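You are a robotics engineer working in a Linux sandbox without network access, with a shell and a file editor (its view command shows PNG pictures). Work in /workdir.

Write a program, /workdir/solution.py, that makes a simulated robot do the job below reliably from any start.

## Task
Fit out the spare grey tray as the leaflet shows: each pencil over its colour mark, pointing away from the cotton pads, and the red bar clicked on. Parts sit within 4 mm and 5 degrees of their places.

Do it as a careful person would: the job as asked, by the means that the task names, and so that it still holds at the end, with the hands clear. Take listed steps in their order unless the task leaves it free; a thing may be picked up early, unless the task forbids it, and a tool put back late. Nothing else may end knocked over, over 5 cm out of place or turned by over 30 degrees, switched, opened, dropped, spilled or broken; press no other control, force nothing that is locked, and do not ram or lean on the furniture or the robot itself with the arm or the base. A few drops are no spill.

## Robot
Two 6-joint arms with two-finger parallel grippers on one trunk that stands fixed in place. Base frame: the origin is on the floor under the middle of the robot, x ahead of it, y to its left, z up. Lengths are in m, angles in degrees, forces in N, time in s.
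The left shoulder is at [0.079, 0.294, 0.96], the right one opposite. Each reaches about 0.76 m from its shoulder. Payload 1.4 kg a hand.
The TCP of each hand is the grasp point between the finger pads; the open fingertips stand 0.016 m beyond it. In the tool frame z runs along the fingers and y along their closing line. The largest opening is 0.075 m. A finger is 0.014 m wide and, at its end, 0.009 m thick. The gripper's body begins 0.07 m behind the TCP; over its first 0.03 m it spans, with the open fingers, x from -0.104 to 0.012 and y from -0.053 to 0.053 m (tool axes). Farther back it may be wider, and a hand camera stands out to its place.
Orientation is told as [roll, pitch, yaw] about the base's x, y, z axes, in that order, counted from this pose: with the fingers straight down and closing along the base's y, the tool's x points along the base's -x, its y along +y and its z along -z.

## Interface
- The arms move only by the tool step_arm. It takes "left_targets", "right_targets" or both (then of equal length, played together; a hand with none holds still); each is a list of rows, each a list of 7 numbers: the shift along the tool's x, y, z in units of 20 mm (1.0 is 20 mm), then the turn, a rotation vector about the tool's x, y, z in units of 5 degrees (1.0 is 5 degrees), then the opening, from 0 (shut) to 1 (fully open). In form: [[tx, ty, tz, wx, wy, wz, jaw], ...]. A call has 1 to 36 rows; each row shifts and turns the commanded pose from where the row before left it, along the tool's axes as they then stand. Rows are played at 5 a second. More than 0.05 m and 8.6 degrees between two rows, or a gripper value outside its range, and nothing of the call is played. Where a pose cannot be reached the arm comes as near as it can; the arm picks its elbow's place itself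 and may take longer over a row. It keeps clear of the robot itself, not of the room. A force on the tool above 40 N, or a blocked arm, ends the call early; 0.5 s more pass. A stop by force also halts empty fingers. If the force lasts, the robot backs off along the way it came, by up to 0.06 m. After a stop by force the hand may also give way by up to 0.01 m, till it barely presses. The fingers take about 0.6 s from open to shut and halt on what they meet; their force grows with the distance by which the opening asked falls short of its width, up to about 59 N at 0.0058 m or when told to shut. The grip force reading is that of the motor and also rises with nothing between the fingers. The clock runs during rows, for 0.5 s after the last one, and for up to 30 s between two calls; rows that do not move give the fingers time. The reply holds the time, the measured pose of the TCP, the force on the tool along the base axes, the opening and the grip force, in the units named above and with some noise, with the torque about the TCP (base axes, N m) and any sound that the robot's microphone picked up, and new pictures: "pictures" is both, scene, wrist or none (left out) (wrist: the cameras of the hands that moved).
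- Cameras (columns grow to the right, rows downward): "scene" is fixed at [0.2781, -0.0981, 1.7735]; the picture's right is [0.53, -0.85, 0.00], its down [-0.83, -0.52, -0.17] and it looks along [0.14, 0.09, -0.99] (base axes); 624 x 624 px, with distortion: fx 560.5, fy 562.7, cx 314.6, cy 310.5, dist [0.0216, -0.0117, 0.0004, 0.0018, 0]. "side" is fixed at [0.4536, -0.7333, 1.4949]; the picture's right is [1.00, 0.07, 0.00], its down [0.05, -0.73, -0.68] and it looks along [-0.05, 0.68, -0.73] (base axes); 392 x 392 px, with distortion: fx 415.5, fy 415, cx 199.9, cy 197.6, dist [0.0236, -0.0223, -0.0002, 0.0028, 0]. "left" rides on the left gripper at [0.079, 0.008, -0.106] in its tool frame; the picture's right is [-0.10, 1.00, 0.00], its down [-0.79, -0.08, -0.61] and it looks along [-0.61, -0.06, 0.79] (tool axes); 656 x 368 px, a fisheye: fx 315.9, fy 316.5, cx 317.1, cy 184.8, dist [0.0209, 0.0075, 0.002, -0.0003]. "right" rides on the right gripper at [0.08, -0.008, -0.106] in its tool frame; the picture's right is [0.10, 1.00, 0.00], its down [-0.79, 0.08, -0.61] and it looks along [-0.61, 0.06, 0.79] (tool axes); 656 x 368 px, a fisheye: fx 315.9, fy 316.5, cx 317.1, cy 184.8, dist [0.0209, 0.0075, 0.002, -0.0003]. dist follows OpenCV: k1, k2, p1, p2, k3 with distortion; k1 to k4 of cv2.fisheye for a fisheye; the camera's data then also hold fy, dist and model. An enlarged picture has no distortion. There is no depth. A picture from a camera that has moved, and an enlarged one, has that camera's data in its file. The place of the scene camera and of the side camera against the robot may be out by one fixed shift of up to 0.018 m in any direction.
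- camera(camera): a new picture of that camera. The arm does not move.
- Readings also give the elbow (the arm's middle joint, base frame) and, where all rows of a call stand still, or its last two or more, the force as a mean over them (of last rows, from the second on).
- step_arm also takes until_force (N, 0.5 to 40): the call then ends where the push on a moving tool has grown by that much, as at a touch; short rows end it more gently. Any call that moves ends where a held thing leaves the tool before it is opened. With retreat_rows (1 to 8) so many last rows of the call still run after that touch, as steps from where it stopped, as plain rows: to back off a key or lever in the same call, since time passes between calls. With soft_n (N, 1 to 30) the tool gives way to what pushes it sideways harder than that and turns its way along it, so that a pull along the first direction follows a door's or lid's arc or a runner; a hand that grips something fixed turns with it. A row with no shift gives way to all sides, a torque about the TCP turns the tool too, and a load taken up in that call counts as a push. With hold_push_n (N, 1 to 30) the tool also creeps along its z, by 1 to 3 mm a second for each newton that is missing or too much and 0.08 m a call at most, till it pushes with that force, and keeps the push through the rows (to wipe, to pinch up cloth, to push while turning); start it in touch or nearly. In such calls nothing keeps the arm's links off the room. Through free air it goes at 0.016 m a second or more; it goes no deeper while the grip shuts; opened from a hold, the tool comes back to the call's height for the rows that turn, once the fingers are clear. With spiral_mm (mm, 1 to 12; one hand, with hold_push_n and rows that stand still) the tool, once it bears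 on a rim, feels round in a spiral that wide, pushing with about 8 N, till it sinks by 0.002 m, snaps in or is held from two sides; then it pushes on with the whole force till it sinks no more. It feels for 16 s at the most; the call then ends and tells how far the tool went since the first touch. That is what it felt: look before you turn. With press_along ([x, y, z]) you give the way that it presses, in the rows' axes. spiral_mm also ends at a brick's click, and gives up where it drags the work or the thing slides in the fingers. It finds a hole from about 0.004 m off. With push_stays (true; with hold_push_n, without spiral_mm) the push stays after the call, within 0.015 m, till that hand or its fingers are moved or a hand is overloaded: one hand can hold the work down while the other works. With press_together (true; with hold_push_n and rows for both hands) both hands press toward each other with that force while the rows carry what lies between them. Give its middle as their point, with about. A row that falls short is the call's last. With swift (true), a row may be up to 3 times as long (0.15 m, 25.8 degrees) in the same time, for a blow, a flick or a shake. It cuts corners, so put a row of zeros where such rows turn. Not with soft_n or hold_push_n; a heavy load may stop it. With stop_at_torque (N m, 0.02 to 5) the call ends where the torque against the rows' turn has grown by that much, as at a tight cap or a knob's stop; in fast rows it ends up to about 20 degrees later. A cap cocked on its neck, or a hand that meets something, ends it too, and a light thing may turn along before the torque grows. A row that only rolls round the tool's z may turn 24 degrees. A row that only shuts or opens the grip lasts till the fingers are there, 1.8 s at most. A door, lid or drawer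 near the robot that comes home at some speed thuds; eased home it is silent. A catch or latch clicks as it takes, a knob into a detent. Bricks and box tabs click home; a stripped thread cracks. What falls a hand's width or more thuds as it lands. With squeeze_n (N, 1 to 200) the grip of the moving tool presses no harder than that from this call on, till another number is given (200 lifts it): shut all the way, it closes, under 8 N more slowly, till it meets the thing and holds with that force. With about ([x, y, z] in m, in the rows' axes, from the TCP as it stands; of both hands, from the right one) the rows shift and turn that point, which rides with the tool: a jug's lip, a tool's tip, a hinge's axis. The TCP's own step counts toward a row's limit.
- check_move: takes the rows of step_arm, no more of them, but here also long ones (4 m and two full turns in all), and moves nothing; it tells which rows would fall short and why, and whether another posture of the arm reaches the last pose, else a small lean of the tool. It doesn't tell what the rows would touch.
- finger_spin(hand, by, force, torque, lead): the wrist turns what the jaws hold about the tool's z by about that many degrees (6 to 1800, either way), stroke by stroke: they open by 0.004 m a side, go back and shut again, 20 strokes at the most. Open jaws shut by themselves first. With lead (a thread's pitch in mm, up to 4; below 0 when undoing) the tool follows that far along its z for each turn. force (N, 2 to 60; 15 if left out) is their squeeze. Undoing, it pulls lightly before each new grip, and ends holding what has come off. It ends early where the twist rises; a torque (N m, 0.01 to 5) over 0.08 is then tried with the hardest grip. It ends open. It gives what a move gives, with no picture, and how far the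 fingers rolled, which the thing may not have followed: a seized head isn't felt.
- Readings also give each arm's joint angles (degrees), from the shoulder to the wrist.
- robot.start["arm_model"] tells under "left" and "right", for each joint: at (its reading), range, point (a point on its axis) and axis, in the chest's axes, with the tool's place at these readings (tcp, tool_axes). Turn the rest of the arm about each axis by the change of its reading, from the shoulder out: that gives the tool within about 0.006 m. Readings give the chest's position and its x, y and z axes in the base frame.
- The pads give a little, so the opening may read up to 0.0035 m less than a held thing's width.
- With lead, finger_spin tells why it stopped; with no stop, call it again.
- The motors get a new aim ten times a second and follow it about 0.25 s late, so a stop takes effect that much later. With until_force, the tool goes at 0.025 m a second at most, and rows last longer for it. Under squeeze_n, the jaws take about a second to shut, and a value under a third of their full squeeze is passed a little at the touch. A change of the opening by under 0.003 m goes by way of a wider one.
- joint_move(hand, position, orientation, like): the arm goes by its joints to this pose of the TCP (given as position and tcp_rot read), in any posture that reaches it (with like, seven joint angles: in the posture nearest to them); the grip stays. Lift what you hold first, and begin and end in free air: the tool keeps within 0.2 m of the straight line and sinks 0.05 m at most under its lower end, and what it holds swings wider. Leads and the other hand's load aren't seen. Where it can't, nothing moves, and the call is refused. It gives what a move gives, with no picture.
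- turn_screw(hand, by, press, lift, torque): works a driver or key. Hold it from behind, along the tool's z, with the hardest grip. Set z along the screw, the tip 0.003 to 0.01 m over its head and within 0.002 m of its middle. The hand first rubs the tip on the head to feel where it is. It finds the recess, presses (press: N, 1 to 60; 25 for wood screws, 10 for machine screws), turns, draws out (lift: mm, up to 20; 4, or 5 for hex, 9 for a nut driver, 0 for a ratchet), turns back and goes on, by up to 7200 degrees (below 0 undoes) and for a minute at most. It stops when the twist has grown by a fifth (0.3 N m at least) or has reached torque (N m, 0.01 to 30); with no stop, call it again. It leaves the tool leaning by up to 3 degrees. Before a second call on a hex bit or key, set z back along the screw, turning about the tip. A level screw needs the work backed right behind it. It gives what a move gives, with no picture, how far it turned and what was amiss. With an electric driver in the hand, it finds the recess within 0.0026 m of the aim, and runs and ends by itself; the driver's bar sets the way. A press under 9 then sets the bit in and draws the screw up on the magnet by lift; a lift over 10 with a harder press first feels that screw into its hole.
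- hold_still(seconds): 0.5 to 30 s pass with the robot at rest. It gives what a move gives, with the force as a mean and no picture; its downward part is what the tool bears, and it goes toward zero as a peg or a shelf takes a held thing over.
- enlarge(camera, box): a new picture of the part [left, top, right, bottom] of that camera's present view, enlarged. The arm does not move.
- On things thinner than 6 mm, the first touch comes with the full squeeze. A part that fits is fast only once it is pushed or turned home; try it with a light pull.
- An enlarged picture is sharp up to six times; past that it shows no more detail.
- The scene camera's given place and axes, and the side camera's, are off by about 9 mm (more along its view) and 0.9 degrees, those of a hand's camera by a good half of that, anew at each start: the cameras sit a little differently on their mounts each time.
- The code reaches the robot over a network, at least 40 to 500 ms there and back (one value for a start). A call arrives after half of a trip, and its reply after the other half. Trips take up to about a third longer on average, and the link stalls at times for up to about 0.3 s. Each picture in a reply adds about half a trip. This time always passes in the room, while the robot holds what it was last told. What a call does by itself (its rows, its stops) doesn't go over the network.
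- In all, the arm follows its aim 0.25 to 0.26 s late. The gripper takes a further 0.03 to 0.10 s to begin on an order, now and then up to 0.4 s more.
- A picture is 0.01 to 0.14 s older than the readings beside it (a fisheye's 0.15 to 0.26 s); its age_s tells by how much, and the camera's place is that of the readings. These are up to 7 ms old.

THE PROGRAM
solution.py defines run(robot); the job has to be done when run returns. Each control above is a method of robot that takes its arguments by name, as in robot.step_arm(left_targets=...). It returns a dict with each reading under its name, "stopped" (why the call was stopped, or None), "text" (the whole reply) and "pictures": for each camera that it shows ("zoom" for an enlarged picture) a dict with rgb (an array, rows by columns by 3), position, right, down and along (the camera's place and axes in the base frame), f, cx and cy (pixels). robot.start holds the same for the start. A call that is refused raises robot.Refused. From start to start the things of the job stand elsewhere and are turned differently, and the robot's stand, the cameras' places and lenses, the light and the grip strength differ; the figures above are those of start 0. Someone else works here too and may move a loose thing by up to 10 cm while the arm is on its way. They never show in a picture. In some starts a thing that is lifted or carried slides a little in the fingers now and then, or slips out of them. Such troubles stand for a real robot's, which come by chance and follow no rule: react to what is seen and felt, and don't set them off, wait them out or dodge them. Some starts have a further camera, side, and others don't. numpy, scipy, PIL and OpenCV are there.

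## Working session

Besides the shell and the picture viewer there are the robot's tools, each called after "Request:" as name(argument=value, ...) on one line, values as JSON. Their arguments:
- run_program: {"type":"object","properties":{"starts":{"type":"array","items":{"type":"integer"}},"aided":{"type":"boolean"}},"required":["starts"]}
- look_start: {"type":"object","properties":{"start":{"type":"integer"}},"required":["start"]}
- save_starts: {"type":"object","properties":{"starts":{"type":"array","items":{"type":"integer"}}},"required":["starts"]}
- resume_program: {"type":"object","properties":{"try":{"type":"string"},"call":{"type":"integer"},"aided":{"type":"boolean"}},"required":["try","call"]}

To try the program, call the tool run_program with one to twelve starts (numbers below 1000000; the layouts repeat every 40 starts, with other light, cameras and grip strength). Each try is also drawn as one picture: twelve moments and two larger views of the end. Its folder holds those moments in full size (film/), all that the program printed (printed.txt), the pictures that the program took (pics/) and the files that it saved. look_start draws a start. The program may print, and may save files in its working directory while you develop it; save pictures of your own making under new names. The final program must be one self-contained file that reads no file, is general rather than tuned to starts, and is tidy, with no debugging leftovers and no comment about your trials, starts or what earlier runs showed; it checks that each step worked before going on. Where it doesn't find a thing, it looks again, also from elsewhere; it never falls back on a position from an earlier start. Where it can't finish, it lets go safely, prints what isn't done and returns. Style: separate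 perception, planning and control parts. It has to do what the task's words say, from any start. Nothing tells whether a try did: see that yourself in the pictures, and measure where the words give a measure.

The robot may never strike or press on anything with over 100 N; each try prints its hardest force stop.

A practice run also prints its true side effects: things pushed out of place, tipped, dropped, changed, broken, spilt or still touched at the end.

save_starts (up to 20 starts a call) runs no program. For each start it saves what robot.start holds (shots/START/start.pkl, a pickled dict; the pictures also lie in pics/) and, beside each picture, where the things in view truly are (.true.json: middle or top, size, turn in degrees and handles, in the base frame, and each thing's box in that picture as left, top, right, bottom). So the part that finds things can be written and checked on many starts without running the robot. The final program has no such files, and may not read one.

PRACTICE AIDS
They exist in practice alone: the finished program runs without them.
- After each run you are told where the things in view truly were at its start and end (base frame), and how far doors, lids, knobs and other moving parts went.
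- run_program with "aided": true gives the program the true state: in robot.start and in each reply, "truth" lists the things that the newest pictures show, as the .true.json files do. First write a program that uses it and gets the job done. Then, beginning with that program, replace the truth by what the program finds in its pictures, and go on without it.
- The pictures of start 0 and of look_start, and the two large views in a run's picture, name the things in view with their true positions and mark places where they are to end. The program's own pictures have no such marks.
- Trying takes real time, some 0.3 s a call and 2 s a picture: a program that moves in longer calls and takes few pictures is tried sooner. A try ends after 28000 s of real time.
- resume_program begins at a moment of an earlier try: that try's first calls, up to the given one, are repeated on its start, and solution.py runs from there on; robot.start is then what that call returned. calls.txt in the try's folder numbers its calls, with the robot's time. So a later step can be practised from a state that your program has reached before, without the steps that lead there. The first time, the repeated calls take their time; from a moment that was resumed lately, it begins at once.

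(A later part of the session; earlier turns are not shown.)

```bash
cd /workdir; wc -l src/*.py; cat dev/build.py; cat src/00_head.py src/10_geometry.py
```

```text
    13 src/00_head.py
   176 src/10_geometry.py
   165 src/20_model.py
   131 src/21_parts.py
    70 src/30_view.py
   164 src/31_fit.py
    76 src/32_locate.py
   284 src/33_find.py
   140 src/34_lookout.py
   218 src/40_kinematics.py
   383 src/45_plan.py
   216 src/50_arm.py
   406 src/60_job.py
  2442 total
import glob,sys
parts=[open(f).read().rstrip('\n') for f in sorted(glob.glob('/workdir/src/*.py'))]
parts+=[open('/workdir/dev/'+n+'.py').read().rstrip('\n') for n in sys.argv[1:]]
s='\n\n\n'.join(parts)+'\n'
compile(s,'solution.py','exec')
open('/workdir/solution.py','w').write(s); print(len(s.splitlines()),'lines')
import contextlib
import copy
import functools
import itertools
import math
from collections import namedtuple

import cv2
import numpy as np
from scipy import ndimage
from scipy.optimize import linprog
from scipy.spatial import ConvexHull
from scipy.spatial.transform import Rotation
# ======================================================================
# Geometry: rigid poses (4 x 4, millimetres) and convex solids
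# ======================================================================

X_AXIS, Y_AXIS, Z_AXIS = np.eye(3)


def unit(v):
    v = np.asarray(v, float)
    return v / (np.linalg.norm(v, axis=-1, keepdims=True) + 1e-12)


def pose(rotation=None, position=(0, 0, 0)):
    result = np.eye(4)
    if rotation is not None:
        result[:3, :3] = rotation
    result[:3, 3] = position
    return result


def shift(x=0.0, y=0.0, z=0.0):
    return pose(None, (x, y, z))


def rotation_of(vector):
    return cv2.Rodrigues(np.array(vector, float))[0]


def vector_of(rotation):
    return Rotation.from_matrix(rotation[:3, :3]).as_rotvec()


def turn(axis, degrees):
    return pose(rotation_of(np.asarray(axis) * math.radians(degrees)))


def pivot(point, axis, degrees):
    return shift(*point) @ turn(axis, degrees) @ shift(*-np.asarray(point))


def inverse(t):
    return pose(t[:3, :3].T, -t[:3, :3].T @ t[:3, 3])


def carry(t, points):
    return np.asarray(points, float) @ t[:3, :3].T + t[:3, 3]


def nudge(step):
    """The pose of a small motion: a shift (mm), then a rotation vector (degrees)."""
    return pose(rotation_of(np.radians(step[3:])), step[:3])


def step_of(t):
    return np.r_[t[:3, 3], np.degrees(vector_of(t))]


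def adjoint(t):
    """Turns small motions in the frame that `t` places into small motions in the outer frame."""
    rotation = t[:3, :3]
    lever = np.cross(t[:3, 3], rotation.T).T * math.radians(1)
    return np.block([[rotation, lever], [np.zeros((3, 3)), rotation]])


def gap(a, b):
    """Distance (mm) and angle (degrees) between two poses."""
    step = step_of(inverse(a) @ b)
    return np.linalg.norm(step[:3]), np.linalg.norm(step[3:])


def blend(a, b, share):
    rotation = a[:3, :3] @ rotation_of(vector_of(a[:3, :3].T @ b[:3, :3]) * share)
    return pose(rotation, a[:3, 3] + (b[:3, 3] - a[:3, 3]) * share)


def between(a, b, distance, angle):
    """Poses from after `a` up to `b`, in even steps no longer than a distance and an angle."""
    count = int(max(np.divide(gap(a, b), (distance, angle)))) + 1
    return [blend(a, b, (k + 1) / count) for k in range(count)]


def heading(direction):
    return math.degrees(math.atan2(direction[1], direction[0]))


def wrap(degrees, period=360.0):
    return (degrees + period / 2) % period - period / 2


def levelled(t):
    """A pose like `t` whose x is level and whose roll about it is a whole quarter turn."""
    line = shift(*t[:3, 3]) @ turn(Z_AXIS, heading(t[:3, 0]))
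    return min((line @ turn(X_AXIS, roll) for roll in (0, 90, -90, 180)), key=lambda p: gap(p, t)[1])


class Solid:
    """A convex body of one material. With `sharp` off, its edges are not used in fits."""

    def __init__(self, corners, material, sharp=True):
        corners = np.asarray(corners, float)
        hull = ConvexHull(corners)
        _, first, face = np.unique(np.round(hull.equations, 4) + 0.0, axis=0,
                                   return_index=True, return_inverse=True)
        face = face.ravel()
        edges = {}
        for i, (simplex, beside) in enumerate(zip(hull.simplices, hull.neighbors)):
            for k in range(3):
                if sharp and face[i] != face[beside[k]]:
                    edges[tuple(sorted(np.delete(simplex, k)))] = face[i], face[beside[k]]
        self.material = material
        self.corners = corners[hull.vertices]
        self.planes = hull.equations[first]
        self.middles = np.array([corners[hull.simplices[face == k]].mean((0, 1)) for k in range(len(first))])
        self.edges = corners[np.array(list(edges), int).reshape(-1, 2)]
        self.sides = np.array(list(edges.values()), int).reshape(-1, 2)

    def at(self, t):
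        other = copy.copy(self)
        other.corners, other.middles, other.edges = (carry(t, p) for p in (self.corners, self.middles, self.edges))
        other.planes = self.planes @ inverse(t)
        return other


def box(x, y, z, material, sharp=True):
    return Solid(list(itertools.product(x, y, z)), material, sharp)


def prism(outline, axis, span, material, sharp=True):
    """An outline, given in the two other coordinates, drawn out along an axis."""
    return Solid([np.insert(np.array(p, float), axis, s) for p in outline for s in span],
                 material, sharp)


def placed(solids, t):
    return [s.at(t) for s in solids]


def wire(solids, spacing):
    """Points along the edges of solids."""
    points = [np.linspace(a, b, int(np.linalg.norm(b - a) / spacing) + 2) for s in solids for a, b in s.edges]
    return np.unique(np.vstack(points).round(3), axis=0)


def cast(solids, origin, directions):
    """For each ray: the index of the first solid hit (-1: none), its range and its normal."""
    count = len(directions)
    index, ranges, normals = np.full(count, -1), np.full(count, np.inf), np.zeros((count, 3))
    origin = np.asarray(origin, float)
    for i, solid in enumerate(solids):
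        middle = (solid.corners.min(0) + solid.corners.max(0)) / 2
        radius2 = ((solid.corners - middle) ** 2).sum(1).max()
        offset = middle - origin
        near = np.flatnonzero(offset @ offset - (directions @ offset) ** 2 <= radius2)
        if not len(near):
            continue
        rate = solid.planes[:, :3] @ directions[near].T
        rate[np.abs(rate) < 1e-9] = 1e-9
        reach = -(solid.planes[:, :3] @ origin + solid.planes[:, 3])[:, None] / rate
        entries = np.where(rate < 0, reach, -np.inf)
        entry, leave = entries.max(0), np.where(rate > 0, reach, np.inf).min(0)
        hit = (entry < leave) & (entry > 0) & (entry < ranges[near])
        rays = near[hit]
        index[rays], ranges[rays] = i, entry[hit]
        normals[rays] = solid.planes[entries[:, hit].argmax(0), :3]
    return index, ranges, normals


def clearance(solids, points):
    """How far each point lies outside the nearest solid (a lower bound; negative inside)."""
    result = np.full(len(points), np.inf)
    low, high = points.min(0) - 40, points.max(0) + 40
    for solid in solids:
        if (solid.corners.min(0) < high).all() and (solid.corners.max(0) > low).all():
            result = np.minimum(result, (solid.planes[:, :3] @ points.T
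                                         + solid.planes[:, 3:]).max(0))
    return result
```

```bash
cd /workdir; cat src/40_kinematics.py src/45_plan.py
```

```text
# ======================================================================
# Planning: arm kinematics, and the error between readings and the true hand
# ======================================================================

JOINTS = [0, 1, 3, 4, 5, 6]
DOWN = pose(np.diag([-1.0, 1, -1]))


def tool_reading(reply, hand):
    rotation = Rotation.from_euler("xyz", reply[hand + "_tcp_rot"], degrees=True).as_matrix()
    return pose(rotation, np.array(reply[hand + "_position"]) * 1000) @ DOWN


class Kinematics:
    """An arm in the base frame: a turning shoulder, three pitch joints, a swing and a roll."""

    ZERO = np.array([0.0, 0, 90, 0, 90, 0])

    def __init__(self, start, hand):
        model = start["arm_model"][hand]
        chest = shift(*np.array(start["chest position"]) * 1000)
        self.low, self.high = np.array(model["range"])[JOINTS].T
        self.points = carry(chest, np.array(model["point"])[JOINTS] * 1000)
        self.axes = unit(np.array(model["axis"])[JOINTS])
        self.tool = chest @ pose(np.array(model["tool_axes"]).T, np.array(model["tcp"]) * 1000)
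        self.points, axes, tool = self.chain(2 * self.ZERO - np.array(model["at"])[JOINTS])
        self.points[:, 1] = self.points[0, 1]
        self.axes, self.tool = np.round(axes), pose(np.round(tool[:3, :3]), tool[:3, 3])
        self.tool[1, 3] = self.points[0, 1]
        self.wrist = np.array([self.points[4, 0], self.points[0, 1], self.points[5, 2]])
        self.points[3, 2] = self.wrist[2]

    def chain(self, joints):
        """The joints' points and axes and the tool's pose."""
        t, points, axes = np.eye(4), [], []
        for point, axis, angle in zip(self.points, self.axes, np.radians(joints - self.ZERO)):
            points.append(carry(t, point))
            axes.append(t[:3, :3] @ axis)
            rotation = rotation_of(axis * angle)
            t = t @ pose(rotation, point - rotation @ point)
        return np.array(points), np.array(axes), t @ self.tool

    def forward(self, joints):
        return self.chain(joints)[2]

    def solve(self, target):
        """The joint angles for a pose, elbow up; the elbow is straight if the pose is too far."""
        wrist = carry(target @ inverse(self.tool), self.wrist) - self.points[0]
        azimuth = heading(wrist)
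        rotation = turn(Z_AXIS, -azimuth)[:3, :3] @ target[:3, :3] @ self.tool[:3, :3].T
        swing = math.asin(np.clip(rotation[1, 0], -1, 1))
        pitch = math.atan2(-rotation[2, 0], rotation[0, 0])
        roll = math.atan2(-rotation[1, 2], rotation[1, 1])
        shoulder, upper, fore = np.diff(self.points[:4], axis=0)
        link = self.wrist[0] - self.points[3, 0]
        out = math.hypot(*wrist[:2]) - shoulder[0] - link * math.cos(pitch)
        up = wrist[2] - shoulder[2] + link * math.sin(pitch)
        a, b = np.linalg.norm(upper), np.linalg.norm(fore)
        cosine = np.clip((out * out + up * up - a * a - b * b) / (2 * a * b), -1, 1)
        bend = math.acos(cosine)
        lean = math.atan2(out, up) - math.atan2(b * math.sin(bend), a + b * cosine)
        second = lean - math.atan2(upper[0], upper[2])
        third = lean + bend - math.atan2(fore[0], fore[2]) - second
        angles = np.degrees([0, second, third, pitch - second - third,
                             swing * self.axes[4, 2], roll * self.axes[5, 0]])
        angles[0] = azimuth * self.axes[0, 2]
        return self.ZERO + wrap(angles)

    def slack(self, joints):
        """Degrees to the nearest joint limit or to the stretched elbow; negative if beyond."""
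        return min((joints - self.low).min(), (self.high - joints).min(), (joints[2] - 26) / 2)

    def within_limits(self, joints):
        return np.clip(joints, np.maximum(self.low + 0.5, [-180, -180, 24, -180, -180, -180]), self.high - 0.5)

    def jacobian(self, joints):
        """Small tool motions (tool frame) per degree of each joint."""
        points, axes, tool = self.chain(joints)
        return np.vstack([tool[:3, :3].T @ np.cross(axes, tool[:3, 3] - points).T * math.radians(1),
                          tool[:3, :3].T @ axes.T])

    def loads(self, joints):
        """The torques (N m) of the arm's own weight on its joints."""
        points, axes, tool = self.chain(joints)
        centres = np.array([(points[1] + points[2]) / 2, (points[2] + points[3]) / 2, points[4],
                            carry(tool, (-40, 0, -110))])
        weights = 0.0098 * np.array([1.3, 1.0, 0.5, 0.9]) * (np.arange(6)[:, None] < [2, 3, 4, 6])
        levers = weights @ centres - weights.sum(1)[:, None] * points
        return levers[:, 0] * axes[:, 1] - levers[:, 1] * axes[:, 0]


class HandModel:
    """Where a hand truly is in the board's frame: a Kalman filter over the arm's errors.

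    The rows of the state are the error of the arm's stand and of the camera's seat, and for each
    joint its offset, its give under load, its backlash, and a rest that fades as the arm moves.
    `lens` is the camera's given pose on the tool, `mount` its pose as found from the fingers.
    """

    SPREAD = np.array([[25, 25, 15, 1.2, 1.2, 1.5], [5, 5, 5, 0.8, 0.8, 0.8], [1.5] * 6,
                       [0.1, 0.2, 0.3, 0.6, 1.0, 1.0], [0.4] * 6, [0.15] * 6])
    BACKLASH = np.array([0.17, 0.10, 0.07, 0.07, 0.08, 0.06])
    SLIP = np.diag(np.r_[25, 25, 3, 0.2, 0.2, 3, np.zeros(30)]) ** 2
    NOISE = np.diag([0.15, 0.15, 0.15, 0.04, 0.04, 0.04]) ** 2

    def __init__(self, kinematics, lens, joints):
        self.kinematics, self.lens, self.mount = kinematics, lens, lens
        self.joints, self.play = joints, np.zeros(6)
        self.foot = shift(*kinematics.points[0])
        self.begin(np.eye(4))

    def begin(self, board):
        """Starts afresh from the board's pose in the base frame."""
        self.stand = inverse(board) @ self.foot
        self.covariance = np.diag(self.SPREAD.ravel() ** 2)
        self._set(np.zeros((6, 6)))

    def _set(self, state):
        self.state = state
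        self.base = self.stand @ nudge(state[0]) @ inverse(self.foot)
        self.seat = self.lens @ nudge(state[1])

    def _bend(self, joints):
        offset, give, _, rest = self.state[2:]
        return offset + give * self.kinematics.loads(joints) + rest

    def camera(self):
        bent = self.joints + self._bend(self.joints) + (1 + self.state[4]) * self.play
        return self.base @ self.kinematics.forward(bent) @ self.seat

    def tool(self):
        return self.camera() @ inverse(self.mount)

    def tool_at(self, joints):
        return self.base @ self.kinematics.forward(joints + self._bend(joints)) @ self.seat @ inverse(self.mount)

    def in_base(self, tool):
        """A true pose of the tool as the bent arm holds it in the base frame."""
        return inverse(self.base) @ tool @ self.mount @ inverse(self.seat)

    def joints_for(self, tool):
        """The joint readings at which the tool truly has a pose, backlash aside."""
        bent = self.kinematics.solve(self.in_base(tool))
        return bent - self._bend(bent - self._bend(bent))

    def pass_through(self, path):
        """Takes note of the joint readings that the arm went through."""
        travel = 0.0
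        for joints in path:
            self.play = np.clip(self.play - (joints - self.joints), -self.BACKLASH, self.BACKLASH)
            travel += np.linalg.norm(joints - self.joints)
            self.joints = joints
        fade = np.ones((6, 6))
        fade[5] = math.exp(-travel / 60 - 0.01)
        self.covariance *= np.outer(fade, fade)
        self.covariance += np.diag(((1 - fade ** 2) * self.SPREAD ** 2).ravel())
        self._set(self.state * fade)

    def _slopes(self):
        per_joint = adjoint(inverse(self.lens)) @ self.kinematics.jacobian(self.joints)
        return np.hstack([adjoint(inverse(self.camera()) @ self.stand), np.eye(6), per_joint,
                          per_joint * self.kinematics.loads(self.joints), per_joint * self.play, per_joint])

    def doubt(self, loose=False):
        """The covariance of the camera's pose, in its own frame; when `loose`, the board may have moved."""
        slopes = self._slopes()
        return slopes @ (self.covariance + loose * self.SLIP) @ slopes.T + self.NOISE

    def loosen(self):
        """Takes note that the board is not where it was believed to be."""
        self.covariance = self.covariance + self.SLIP

    def correct(self, camera, information):
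        """Takes in the camera's pose as a picture gave it, and the information that the picture added."""
        for _ in range(2):
            before = self.doubt()
            gain = self.covariance @ np.linalg.solve(before, self._slopes()).T
            self._set(self.state + (gain @ step_of(inverse(self.camera()) @ camera)).reshape(6, 6))
        after = np.linalg.inv(np.linalg.inv(before) + information)
        covariance = self.covariance - gain @ (before - after) @ gain.T
        self.covariance = (covariance + covariance.T) / 2


class Lag:
    """How far the joints' readings stay behind their commands: a Kalman filter.

    The state is an offset of each joint, an offset of the tool (outward and up), the friction of
    each joint, and the share of the shoulder's load that adds to its friction.
    """

    START = np.r_[np.zeros(8), 0.25, 0.14, 0.45, 0.35, 0.42, 0.4, 0.072]
    SPREAD = np.r_[[0.15] * 6, 1.2, 1.2, [0.06] * 6, 0.015]
    DRIFT = np.r_[[0.02] * 6, 0.12, 0.2, [0.007] * 6, 0.0]
    JITTER = np.array([0.08, 0.1, 0.15, 0.15, 0.1, 0.1])

    def __init__(self, kinematics):
        self.kinematics = kinematics
        self.state, self.covariance = self.START.copy(), np.diag(self.SPREAD ** 2)

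    def _slopes(self, joints, way):
        shifts = self.kinematics.forward(joints)[:3, :3].T @ turn(Z_AXIS, joints[0])[:3, [0, 2]]
        shifts = np.linalg.lstsq(self.kinematics.jacobian(joints), np.pad(shifts, ((0, 3), (0, 0))), rcond=0.003)[0]
        return np.column_stack([np.eye(6), shifts, np.diag(way), way * np.abs(self.kinematics.loads(joints)) * np.eye(6)[1]])

    def expected(self, joints, way):
        """The lag of joints that last moved in these ways (1, -1, or 0 for none)."""
        return self._slopes(joints, way) @ self.state

    def learn(self, joints, way, lag, travel):
        """Takes in the lag that was left after some degrees of travel, for the joints that moved."""
        self.covariance += np.diag(self.DRIFT ** 2) * (0.25 + min(travel, 60) / 30)
        slopes = self._slopes(joints, way)[way != 0]
        error = lag[way != 0] - slopes @ self.state
        noise = np.diag(self.JITTER[way != 0] ** 2) + 0.4 * np.outer(slopes[:, 6], slopes[:, 6])
        weight = np.linalg.inv(slopes @ self.covariance @ slopes.T + noise)
        gain = self.covariance @ slopes.T @ weight / max(1.0, error @ weight @ error / 8)
        self.state = self.state + gain @ error
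        self.covariance = self.covariance - gain @ slopes @ self.covariance
# ======================================================================
# Planning: grasps, ways to let go, and routes
#
# Each choice has a cost: nothing for an upright hand with room to spare, infinity if it cannot be.
# ======================================================================

Grasp = namedtuple("Grasp", "hand hold width cost face")
Pick = namedtuple("Pick", "cost grasp tool opening")
Put = namedtuple("Put", "cost place opening final")
Handover = namedtuple("Handover", "cost place grasp")
CHEST = chest_solids()
HOVER, DIP = 38.0, 7.0
LAST_RESORT = 25.0


def cheapest(options, refine, tries=14):
    """The best refined option, where `refine` can only add to an option's cost; None if none holds."""
    best = None
    for option in sorted(options, key=lambda o: o[0]):
        if option[0] >= (best.cost if best else np.inf) or tries == 0:
            break
        refined = refine(*option)
        if refined and refined.cost < np.inf:
            tries -= 1
            best = refined if best is None or refined.cost < best.cost else best
    return best


def chest_room(model, tool, points):
    """How far some points in a tool's frame stay from the chest."""
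    based = model.in_base(tool)
    return clearance(CHEST, carry(based, points)).min() if based[0, 3] < 380 else np.inf


def margins(model, tool, points):
    """How far an arm stays from its joints' limits, its hand from the chest, and its elbow from straight."""
    joints = model.kinematics.solve(model.in_base(tool)) - model.state[2]
    slack = model.kinematics.slack(joints)
    return slack, chest_room(model, tool, points) if slack >= 0 else np.inf, joints[2]


def off_chest(model, tool, points, room):
    """A tool's pose, moved ahead until some points in its frame have room before the chest."""
    return shift(*max(0.0, room - chest_room(model, tool, points)) * model.base[:3, 0]) @ tool


def effort(model, tool, opening, rise=HOVER):
    """The cost for an arm to hold its tool at a pose and straight above it."""
    worst, points = np.full(3, np.inf), np.vstack(hand_points(math.ceil(opening)))
    for height in {rise, 0.0}:
        worst = np.minimum(worst, margins(model, shift(z=height) @ tool, points))
        if worst[0] < 0.8 or worst[1] < 8:
            return np.inf
    marginal = worst[0] < 2.5 or worst[1] < 14
    return ((np.maximum([10, 40, 58] - worst, 0) / [5, 12, 16]) ** 2).sum() + LAST_RESORT * marginal


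def crowding(obstacles, tool, opening):
    """The cost of a hand's nearness to things."""
    fingers, body = hand_points(math.ceil(opening))
    room = np.r_[clearance(obstacles, carry(tool, fingers)), (clearance(obstacles, carry(tool, body)) - 5) / 3]
    if room.min() < 0.3:
        return np.inf
    return 3 * (np.maximum(1 - np.sort(room)[:12] / 3, 0) ** 2).mean() + max(1 - room.min() / 6, 0) ** 2


def pointing(spot, yaw, lean, distance):
    """The pose of a tool that points at a spot from a distance, leaning away from its camera's side."""
    return shift(*spot) @ turn(Z_AXIS, yaw) @ turn(Y_AXIS, -lean) @ DOWN @ shift(z=-distance)


def vantage(model, spot, yaws, distance, slant):
    """A pose from which a hand's camera sees a spot, leaning by `slant` along one of `yaws` if it can."""
    options = [((swing / 30) ** 2 + ((lean - slant) / 20) ** 2 + (more / 40) ** 2,
                pointing(spot, yaw + swing, lean, distance + more))
               for yaw in yaws for swing in (0, -25, 25, -55, 55, -90, 90)
               for lean in (-15, 0, 10, 25, 40) for more in (0, 50, 110)]
    best = cheapest(options, lambda cost, tool: Put(cost + effort(model, tool, 50, 0.0), tool, None, False))
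    return best and best.place


def backed_off(tool, distance):
    """A tool's pose, drawn back upward in the plane between its fingers."""
    return shift(*distance * unit(Z_AXIS - tool[2, 1] * tool[:3, 1])) @ tool


def outlook(model, tool):
    """The pose from which a hand has its last look at what it is to grip at a pose."""
    drawn_back = backed_off(tool, 22) @ shift(z=-24)
    return drawn_back if effort(model, drawn_back, 50, 0.0) < LAST_RESORT else backed_off(tool, HOVER)
< truncated lines 309-362 >
...d, lean in itertools.product((0, 180), self.LEANS):
                corner = np.clip(lean / 5, -4.3, 4.3) * (-1 if end else 1) * (part.kind != "pencil")
                tip = (offset + corner, (across.min() + across.max()) / 2,
                       top - part.bite + 4 * abs(math.sin(math.radians(lean))))
                hold = face @ pointing(tip, end, lean, FINGERTIP)
                x, _, z = carry(inverse(hold) @ face, (half if end else -half, 0, 0))
                unseen = min(max(10 - heading((z + 106, 79 - x)), 0) / 4, 1.7) ** 2
                cost = (lean / 20) ** 2 + 2.5 * (offset / half) ** 2 + unseen
                yield from (Grasp(hand, hold, np.ptp(across), cost, face) for hand in self.models)

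    def swung(self, grasp, roll, skew):
        """The part's pose once fingers have shut on it that are rolled round its length, and askew to it."""
        centre = carry(grasp.hold, (0, 0, FINGERTIP - 4))
        rolled = pivot(centre * (self.part.kind != "pencil"), grasp.face[:3, 0], roll)
        return self.part.pose @ pivot(centre, grasp.face[:3, 2], skew) @ rolled

    def free_to_turn(self, grasp, skew):
        """Tells whether the part meets nothing while fingers that are askew to it turn it their way."""
        rooms = [clearance(self.obstacles, carry(shift(z=1.5) @ self.swung(grasp, 0, angle), self.part.points)).min()
                 for angle in np.linspace(0, skew, 4)]
        return min(rooms) > min(rooms[0], 0) - 1

    def swings(self, grasp, skews):
        """The rolls and skews, each with a cost, in which an arm reaches a grasp where the part lies."""
        part = self.part
        ease, steepest = {"pencil": (25, 46), "block": (11, 30)}.get(part.kind, (14, 38))
        in_tray = np.all(np.abs(part.pose[:2, 3]) < TRAY_HALF)
        for skew in skews:
            for size in (size for size in self.ROLLS if size <= (21 if skew else steepest)):
                efforts = {roll: effort(self.models[grasp.hand], self.swung(grasp, roll, skew) @ grasp.hold,
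                                        grasp.width + 12, 12.0) for roll in {size, -size}}
                yield from ((cost + (roll / ease) ** 2 + abs(skew) / 10, roll, skew)
                            for roll, cost in efforts.items() if cost < np.inf)
                if min(efforts.values()) < 0.3 and not in_tray:
                    break

    def roomy_pick(self, cost, grasp, roll, skew):
        """A pick with its depth and its opening fitted to what lies around; None if there is no room."""
        part, picks = self.part, []
        span = (grasp.width + 14 * abs(math.sin(math.radians(skew)))) / math.cos(math.radians(skew))
        span += 8 * abs(math.sin(math.radians(roll))) * (part.kind != "pencil")
        if span > FULL_OPENING - 6 or skew and not self.free_to_turn(grasp, skew):
            return None
        itself = placed(part.solids, part.pose)
        most = part.bite - (5.6 if part.kind == "pencil" else 4.3) + 3 * abs(grasp.hold[:3, 2] @ grasp.face[:3, 0])
        for rise in np.linspace(0, most, int(most / 1.3) + 2):
            shallow = rise / part.bite + 6 * (rise / part.bite) ** 2
            lifted = grasp._replace(hold=shift(*rise * grasp.face[:3, 2]) @ grasp.hold, cost=grasp.cost + shallow)
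            tool = self.swung(grasp, roll, skew) @ lifted.hold
            shut = crowding(self.obstacles, tool, grasp.width)
            for spare, tight in ((16, 0.0), (10, 0.6), (6, 2.0)) if shut < np.inf else ():
                opening = min(span + spare, FULL_OPENING)
                crowded = max(shut, crowding(self.obstacles + itself, tool, opening))
                picks.append(Pick(cost + shallow + tight + crowded, lifted, tool, opening))
                if crowded < shut + 0.3:
                    break
            if picks and shut < 0.4 and picks[-1].cost < np.inf:
                break
        return min(picks, key=lambda p: p.cost, default=None)

    def tilts(self):
        """Turns, with their costs, out of which the part falls into its place: a roll, or one end up."""
        part = self.part
        if part.kind == "pencil":
            return [((roll / 25) ** 2, turn(X_AXIS, roll)) for roll in (0, 14, -14, 26, -26)]
        raised = [(1.5 + angle / 20, pivot(part.half * (end, 0, -1), Y_AXIS, end * angle))
                  for end in (-1, 1) for angle in (15, 20, 26) if part.kind == "block"]
        return [(0.0, np.eye(4))] + [(cost, tilt) for cost, tilt in raised
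                                     if clearance(self.obstacles, carry(part.goal @ tilt, part.points)).min() > 1]

    def seats(self, grasp):
        """Poses at the part's place in which a grasp may let go of it, with their costs."""
        part, model = self.part, self.models[grasp.hand]
        for twin, (awkward, tilt) in itertools.product(part.twins, self.tilts):
            seat = part.goal @ tilt @ twin
            if (seat @ grasp.hold)[2, 2] < -0.65 and abs(grasp.hold[0, 1]) < 0.5:
                cost = awkward + effort(model, seat @ grasp.hold, grasp.width + 7)
                if part.kind == "wall" and cost < np.inf:
                    cost = max(cost, effort(model, dipped(part, seat, grasp.hold, 3, RIM_Z, DIP), grasp.width, 0.0))
                if cost < np.inf:
                    yield cost, seat

    def ending(self, grasp):
        """How a grasp best lets go of the part at its place, or just over it; None if it cannot."""
        opening = grasp.width + (4.0 if self.part.kind == "pencil" else 7.0)
        if self.part.kind == "pencil":
            offsets = [(0.4 * abs(aside) + 0.15 * lift, shift(aside, 0, lift))
                       for aside in (0, 2, -2) for lift in (0, 2.5, 5, 8, 11, 15)]
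        else:
            lifts = (0, 2.5, 5, 8, 12, 17) if self.part.kind == "block" else (0, 1.5, 3, 5)
            offsets = [(0.6 * lift, shift(z=lift)) for lift in lifts]
        options = [(cost + more, offset @ seat) for cost, seat in self.seats(grasp) for more, offset in offsets]
        return cheapest(options, lambda cost, place: Put(
            cost + crowding(self.obstacles, place @ grasp.hold, opening), place, opening, True), 5)

    def finishers(self):
        """Good grasps for the last leg, of each hand and from each end, with the cost of that leg."""
        groups = {}
        for grasp in self.grasps(np.eye(4)):
            cost = grasp.cost + min((cost for cost, _ in self.seats(grasp)), default=np.inf)
            key = grasp.hand, grasp.hold[0, 0] > 0, np.sign(round(carry(grasp.hold, (0, 0, FINGERTIP))[0] / 40))
            groups.setdefault(key, []).append((cost, grasp))
        best = [option for options in groups.values() for option in sorted(options, key=lambda o: o[0])[:2]]
        endings = [(grasp, self.ending(grasp)) for cost, grasp in best if cost < np.inf]
        return [grasp._replace(cost=grasp.cost + ending.cost) for grasp, ending in endings if ending]

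    def free_spots(self):
        """Level poses on the board, with their costs, at which there is room for the part."""
        part, cell = self.part, 4.0
        taken = np.ones((int(np.ptp(BOARD_X) / cell) + 2, int(np.ptp(BOARD_Y) / cell) + 2), np.uint8)
        taken[1:-1, 1:-1] = 0
        corner = np.array([BOARD_X[0], BOARD_Y[0]]) - cell / 2
        for solid in self.world.solids(part):
            if solid.corners[:, 2].max() > 1:
                cv2.fillConvexPoly(taken, cv2.convexHull(np.int32((solid.corners[:, :2] - corner) / cell + 0.5)[:, ::-1].copy()), 1)
        room = ndimage.distance_transform_edt(1 - taken) * cell
        outline = np.array(list(itertools.product(np.linspace(-1, 1, 13), (-1, 1), (0,)))) * part.half
        spots = []
        for x, y, yaw in itertools.product(range(*BOARD_X, 25), range(*BOARD_Y, 25), range(0, 360, 30)):
            spot = shift(x, y) @ turn(Z_AXIS, yaw)
            least = ndimage.map_coordinates(room, ((carry(spot, outline)[:, :2] - corner) / cell).T, order=0).min()
            if least > 10:
                spots.append(((max(30 - least, 0) / 15) ** 2, spot))
        return spots[::len(spots) // 400 + 1]

    def laid_out(self, face):
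        """The part's poses on the free spots when the z of `face` points up, with their costs."""
        lie = shift(z=-carry(inverse(face), self.part.points)[:, 2].min()) @ inverse(face)
        return [(cost, spot @ lie) for cost, spot in self.free_spots]

    def stopovers(self):
        """Free spots from which some finisher reaches the part, with the cost of all that follows."""
        last_legs = sorted(self.finishers, key=lambda grasp: grasp.cost)
        options = []
        for cost, spot in self.laid_out(np.eye(4)):
            best = np.inf
            for grasp in last_legs:
                if grasp.cost < best:
                    best = min(best, grasp.cost + effort(self.models[grasp.hand], spot @ grasp.hold, grasp.width + 12))
            options.append((self.STOPOVER + cost + best, spot))
        return options

    def set_down(self, grasp, options):
        """The best of some spots for a grasp to leave the part on; None if it reaches none."""
        def refine(cost, spot):
            tool, opening = spot @ grasp.hold, grasp.width + 8
            cost += effort(self.models[grasp.hand], tool, opening) if tool[2, 2] < -0.65 else np.inf
            if cost < np.inf:
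                lifted = shift(z=max(0.0, 1.0 - carry(tool, hand_points(math.ceil(opening))[0])[:, 2].min()))
                return Put(cost + crowding(self.obstacles, lifted @ tool, opening), lifted @ spot, opening, False)
            return None
        return cheapest(options, refine, 6)

    def aside(self, grasp):
        """Where a grasp lays the part down when it cannot go on: on a free spot, else right below."""
        face = min((turn(X_AXIS, a) for a in (0, 90, 180, 270)), key=lambda f: f[:3, 2] @ grasp.hold[:3, 2])
        here = self.models[grasp.hand].tool() @ inverse(grasp.hold)
        options = [(cost + gap(here, spot)[0] / 200, spot) for cost, spot in self.laid_out(face)]
        return self.set_down(grasp, options) or Put(0.0, self.world.resting(self.part, levelled(here)), grasp.width + 8, False)

    def meeting(self, cost, giver, taker):
        """Where two hands best meet to pass the part between their grasps; None if they cannot."""
        fingers, body = hand_points(math.ceil(taker.width + 24))
        others = placed(sum(hand_solids(giver.width + 12), []), giver.hold)
        room = min(clearance(others, carry(taker.hold, points)).min() - margin
                   for points, margin in ((fingers, 4), (body, 7)))
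        if room < 0:
            return None
        down = giver.hold[:3, 2] + taker.hold[:3, 2]
        roll = math.degrees(math.atan2(-down[1], -down[2]) if np.hypot(*down[1:]) > 0.3 else math.pi / 2)
        options = []
        for yaw, more in itertools.product(range(0, 360, 20), (0, -20, 20, 180)):
            rotation = turn(Z_AXIS, yaw) @ turn(X_AXIS, roll + more)
            ways = [(self.models[g.hand].in_base(rotation @ g.hold)[1:3, 2] * (1 if g.hand == "right" else -1, -1))
                    for g in (giver, taker)]
            if np.all(np.array(ways) > (0.3, -0.15)):
                options += [(cost + (max(8 - room, 0) / 8) ** 2 + (wrap(more, 180) / 30) ** 2 + abs(y) / 200,
                             shift(*carry(self.models[giver.hand].base, (x, y, BOARD_HEIGHT + 95))) @ rotation)
                            for x, y in itertools.product((350, 410), (0, -90, 90))]

        def refine(cost, place):
            tools = [(self.models[g.hand], place @ g.hold @ shift(z=back)) for g in (giver, taker) for back in (0, -45)]
            for model, tool in tools:
                cost += effort(model, tool, 40, 0.0) / 2 if cost < np.inf else 0
            if cost < np.inf:
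                cost += sum(crowding(self.obstacles, tool, FULL_OPENING) for _, tool in tools)
            return Handover(cost, place, taker)
        return cheapest(options, refine, 4)

    def onward(self, grasp, keep=None):
        """What best follows once a grasp holds the part: a Put or a Handover; None if nothing can.

        The free spot of `keep`, to which the hand is already on its way, is kept if it will do.
        """
        part = self.part
        if isinstance(keep, Put) and not keep.final:
            return self.set_down(grasp, [(0.0, keep.place)]) or self.onward(grasp)
        ways = [self.ending(grasp)]
        if ways[0] is None or (ways[0].cost > self.STOPOVER and keep is None):
            if abs(grasp.hold[1, 2]) < 0.7 and any((twin @ grasp.hold)[2, 2] < -0.65 for twin in part.twins):
                ways.append(self.set_down(grasp, self.stopovers))
            else:
                options = [(self.HANDOVER + taker.cost, grasp, taker._replace(hold=twin @ taker.hold))
                           for taker in self.finishers for twin in part.twins if taker.hand != grasp.hand]
                ways.append(cheapest(options, self.meeting, 3))
        return min((way for way in ways if way), key=lambda way: way.cost, default=None)

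    def plan(self, keep=None):
        """The pick that begins the best whole way; None if there is none.

        A pick like `keep`, for which the hand is already on its way, is preferred; one tried before is not.
        """
        def bonus(grasp):
            alike = [other and other.hand == grasp.hand and max(gap(other.hold, grasp.hold)) < 9
                     for other in [keep] + self.part.tried]
            return 2.0 * (keep is not None and not alike[0]) + 2.5 * sum(alike[1:])

        def refine(_, cost, *approach):
            pick = self.roomy_pick(cost, *approach)
            onward = pick and pick.cost < np.inf and self.onward(pick.grasp)
            return pick._replace(cost=pick.cost + onward.cost) if onward else None

        part, picks = self.part, []
        face = max((turn(X_AXIS, a) for a in (0, 90, 180, 270)), key=lambda f: (part.pose @ f)[2, 2])
        faces = [face, face @ turn(Z_AXIS, 90)] if 2 * part.half[0] < FULL_OPENING - 10 else [face]
        detour = self.STOPOVER if part.pose[2, 2] > 0.7 else self.HANDOVER
        for skews in ((0,), self.SKEWS):
            options = []
            for grasp in itertools.chain(*map(self.grasps, faces)):
                swings, own = list(self.swings(grasp, skews)), grasp.cost + bonus(grasp)
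                rest = min([detour] + [cost for cost, _ in self.seats(grasp)]) if swings else 0
                options += [(own + cost + rest, own + cost, grasp, *swing) for cost, *swing in swings]
            picks += filter(None, [cheapest(options, refine, 30 if part.kind == "block" else 8)])
            if part.seated or picks and picks[0].cost < detour + 2:
                break
        return min(picks, key=lambda pick: pick.cost, default=None)
```

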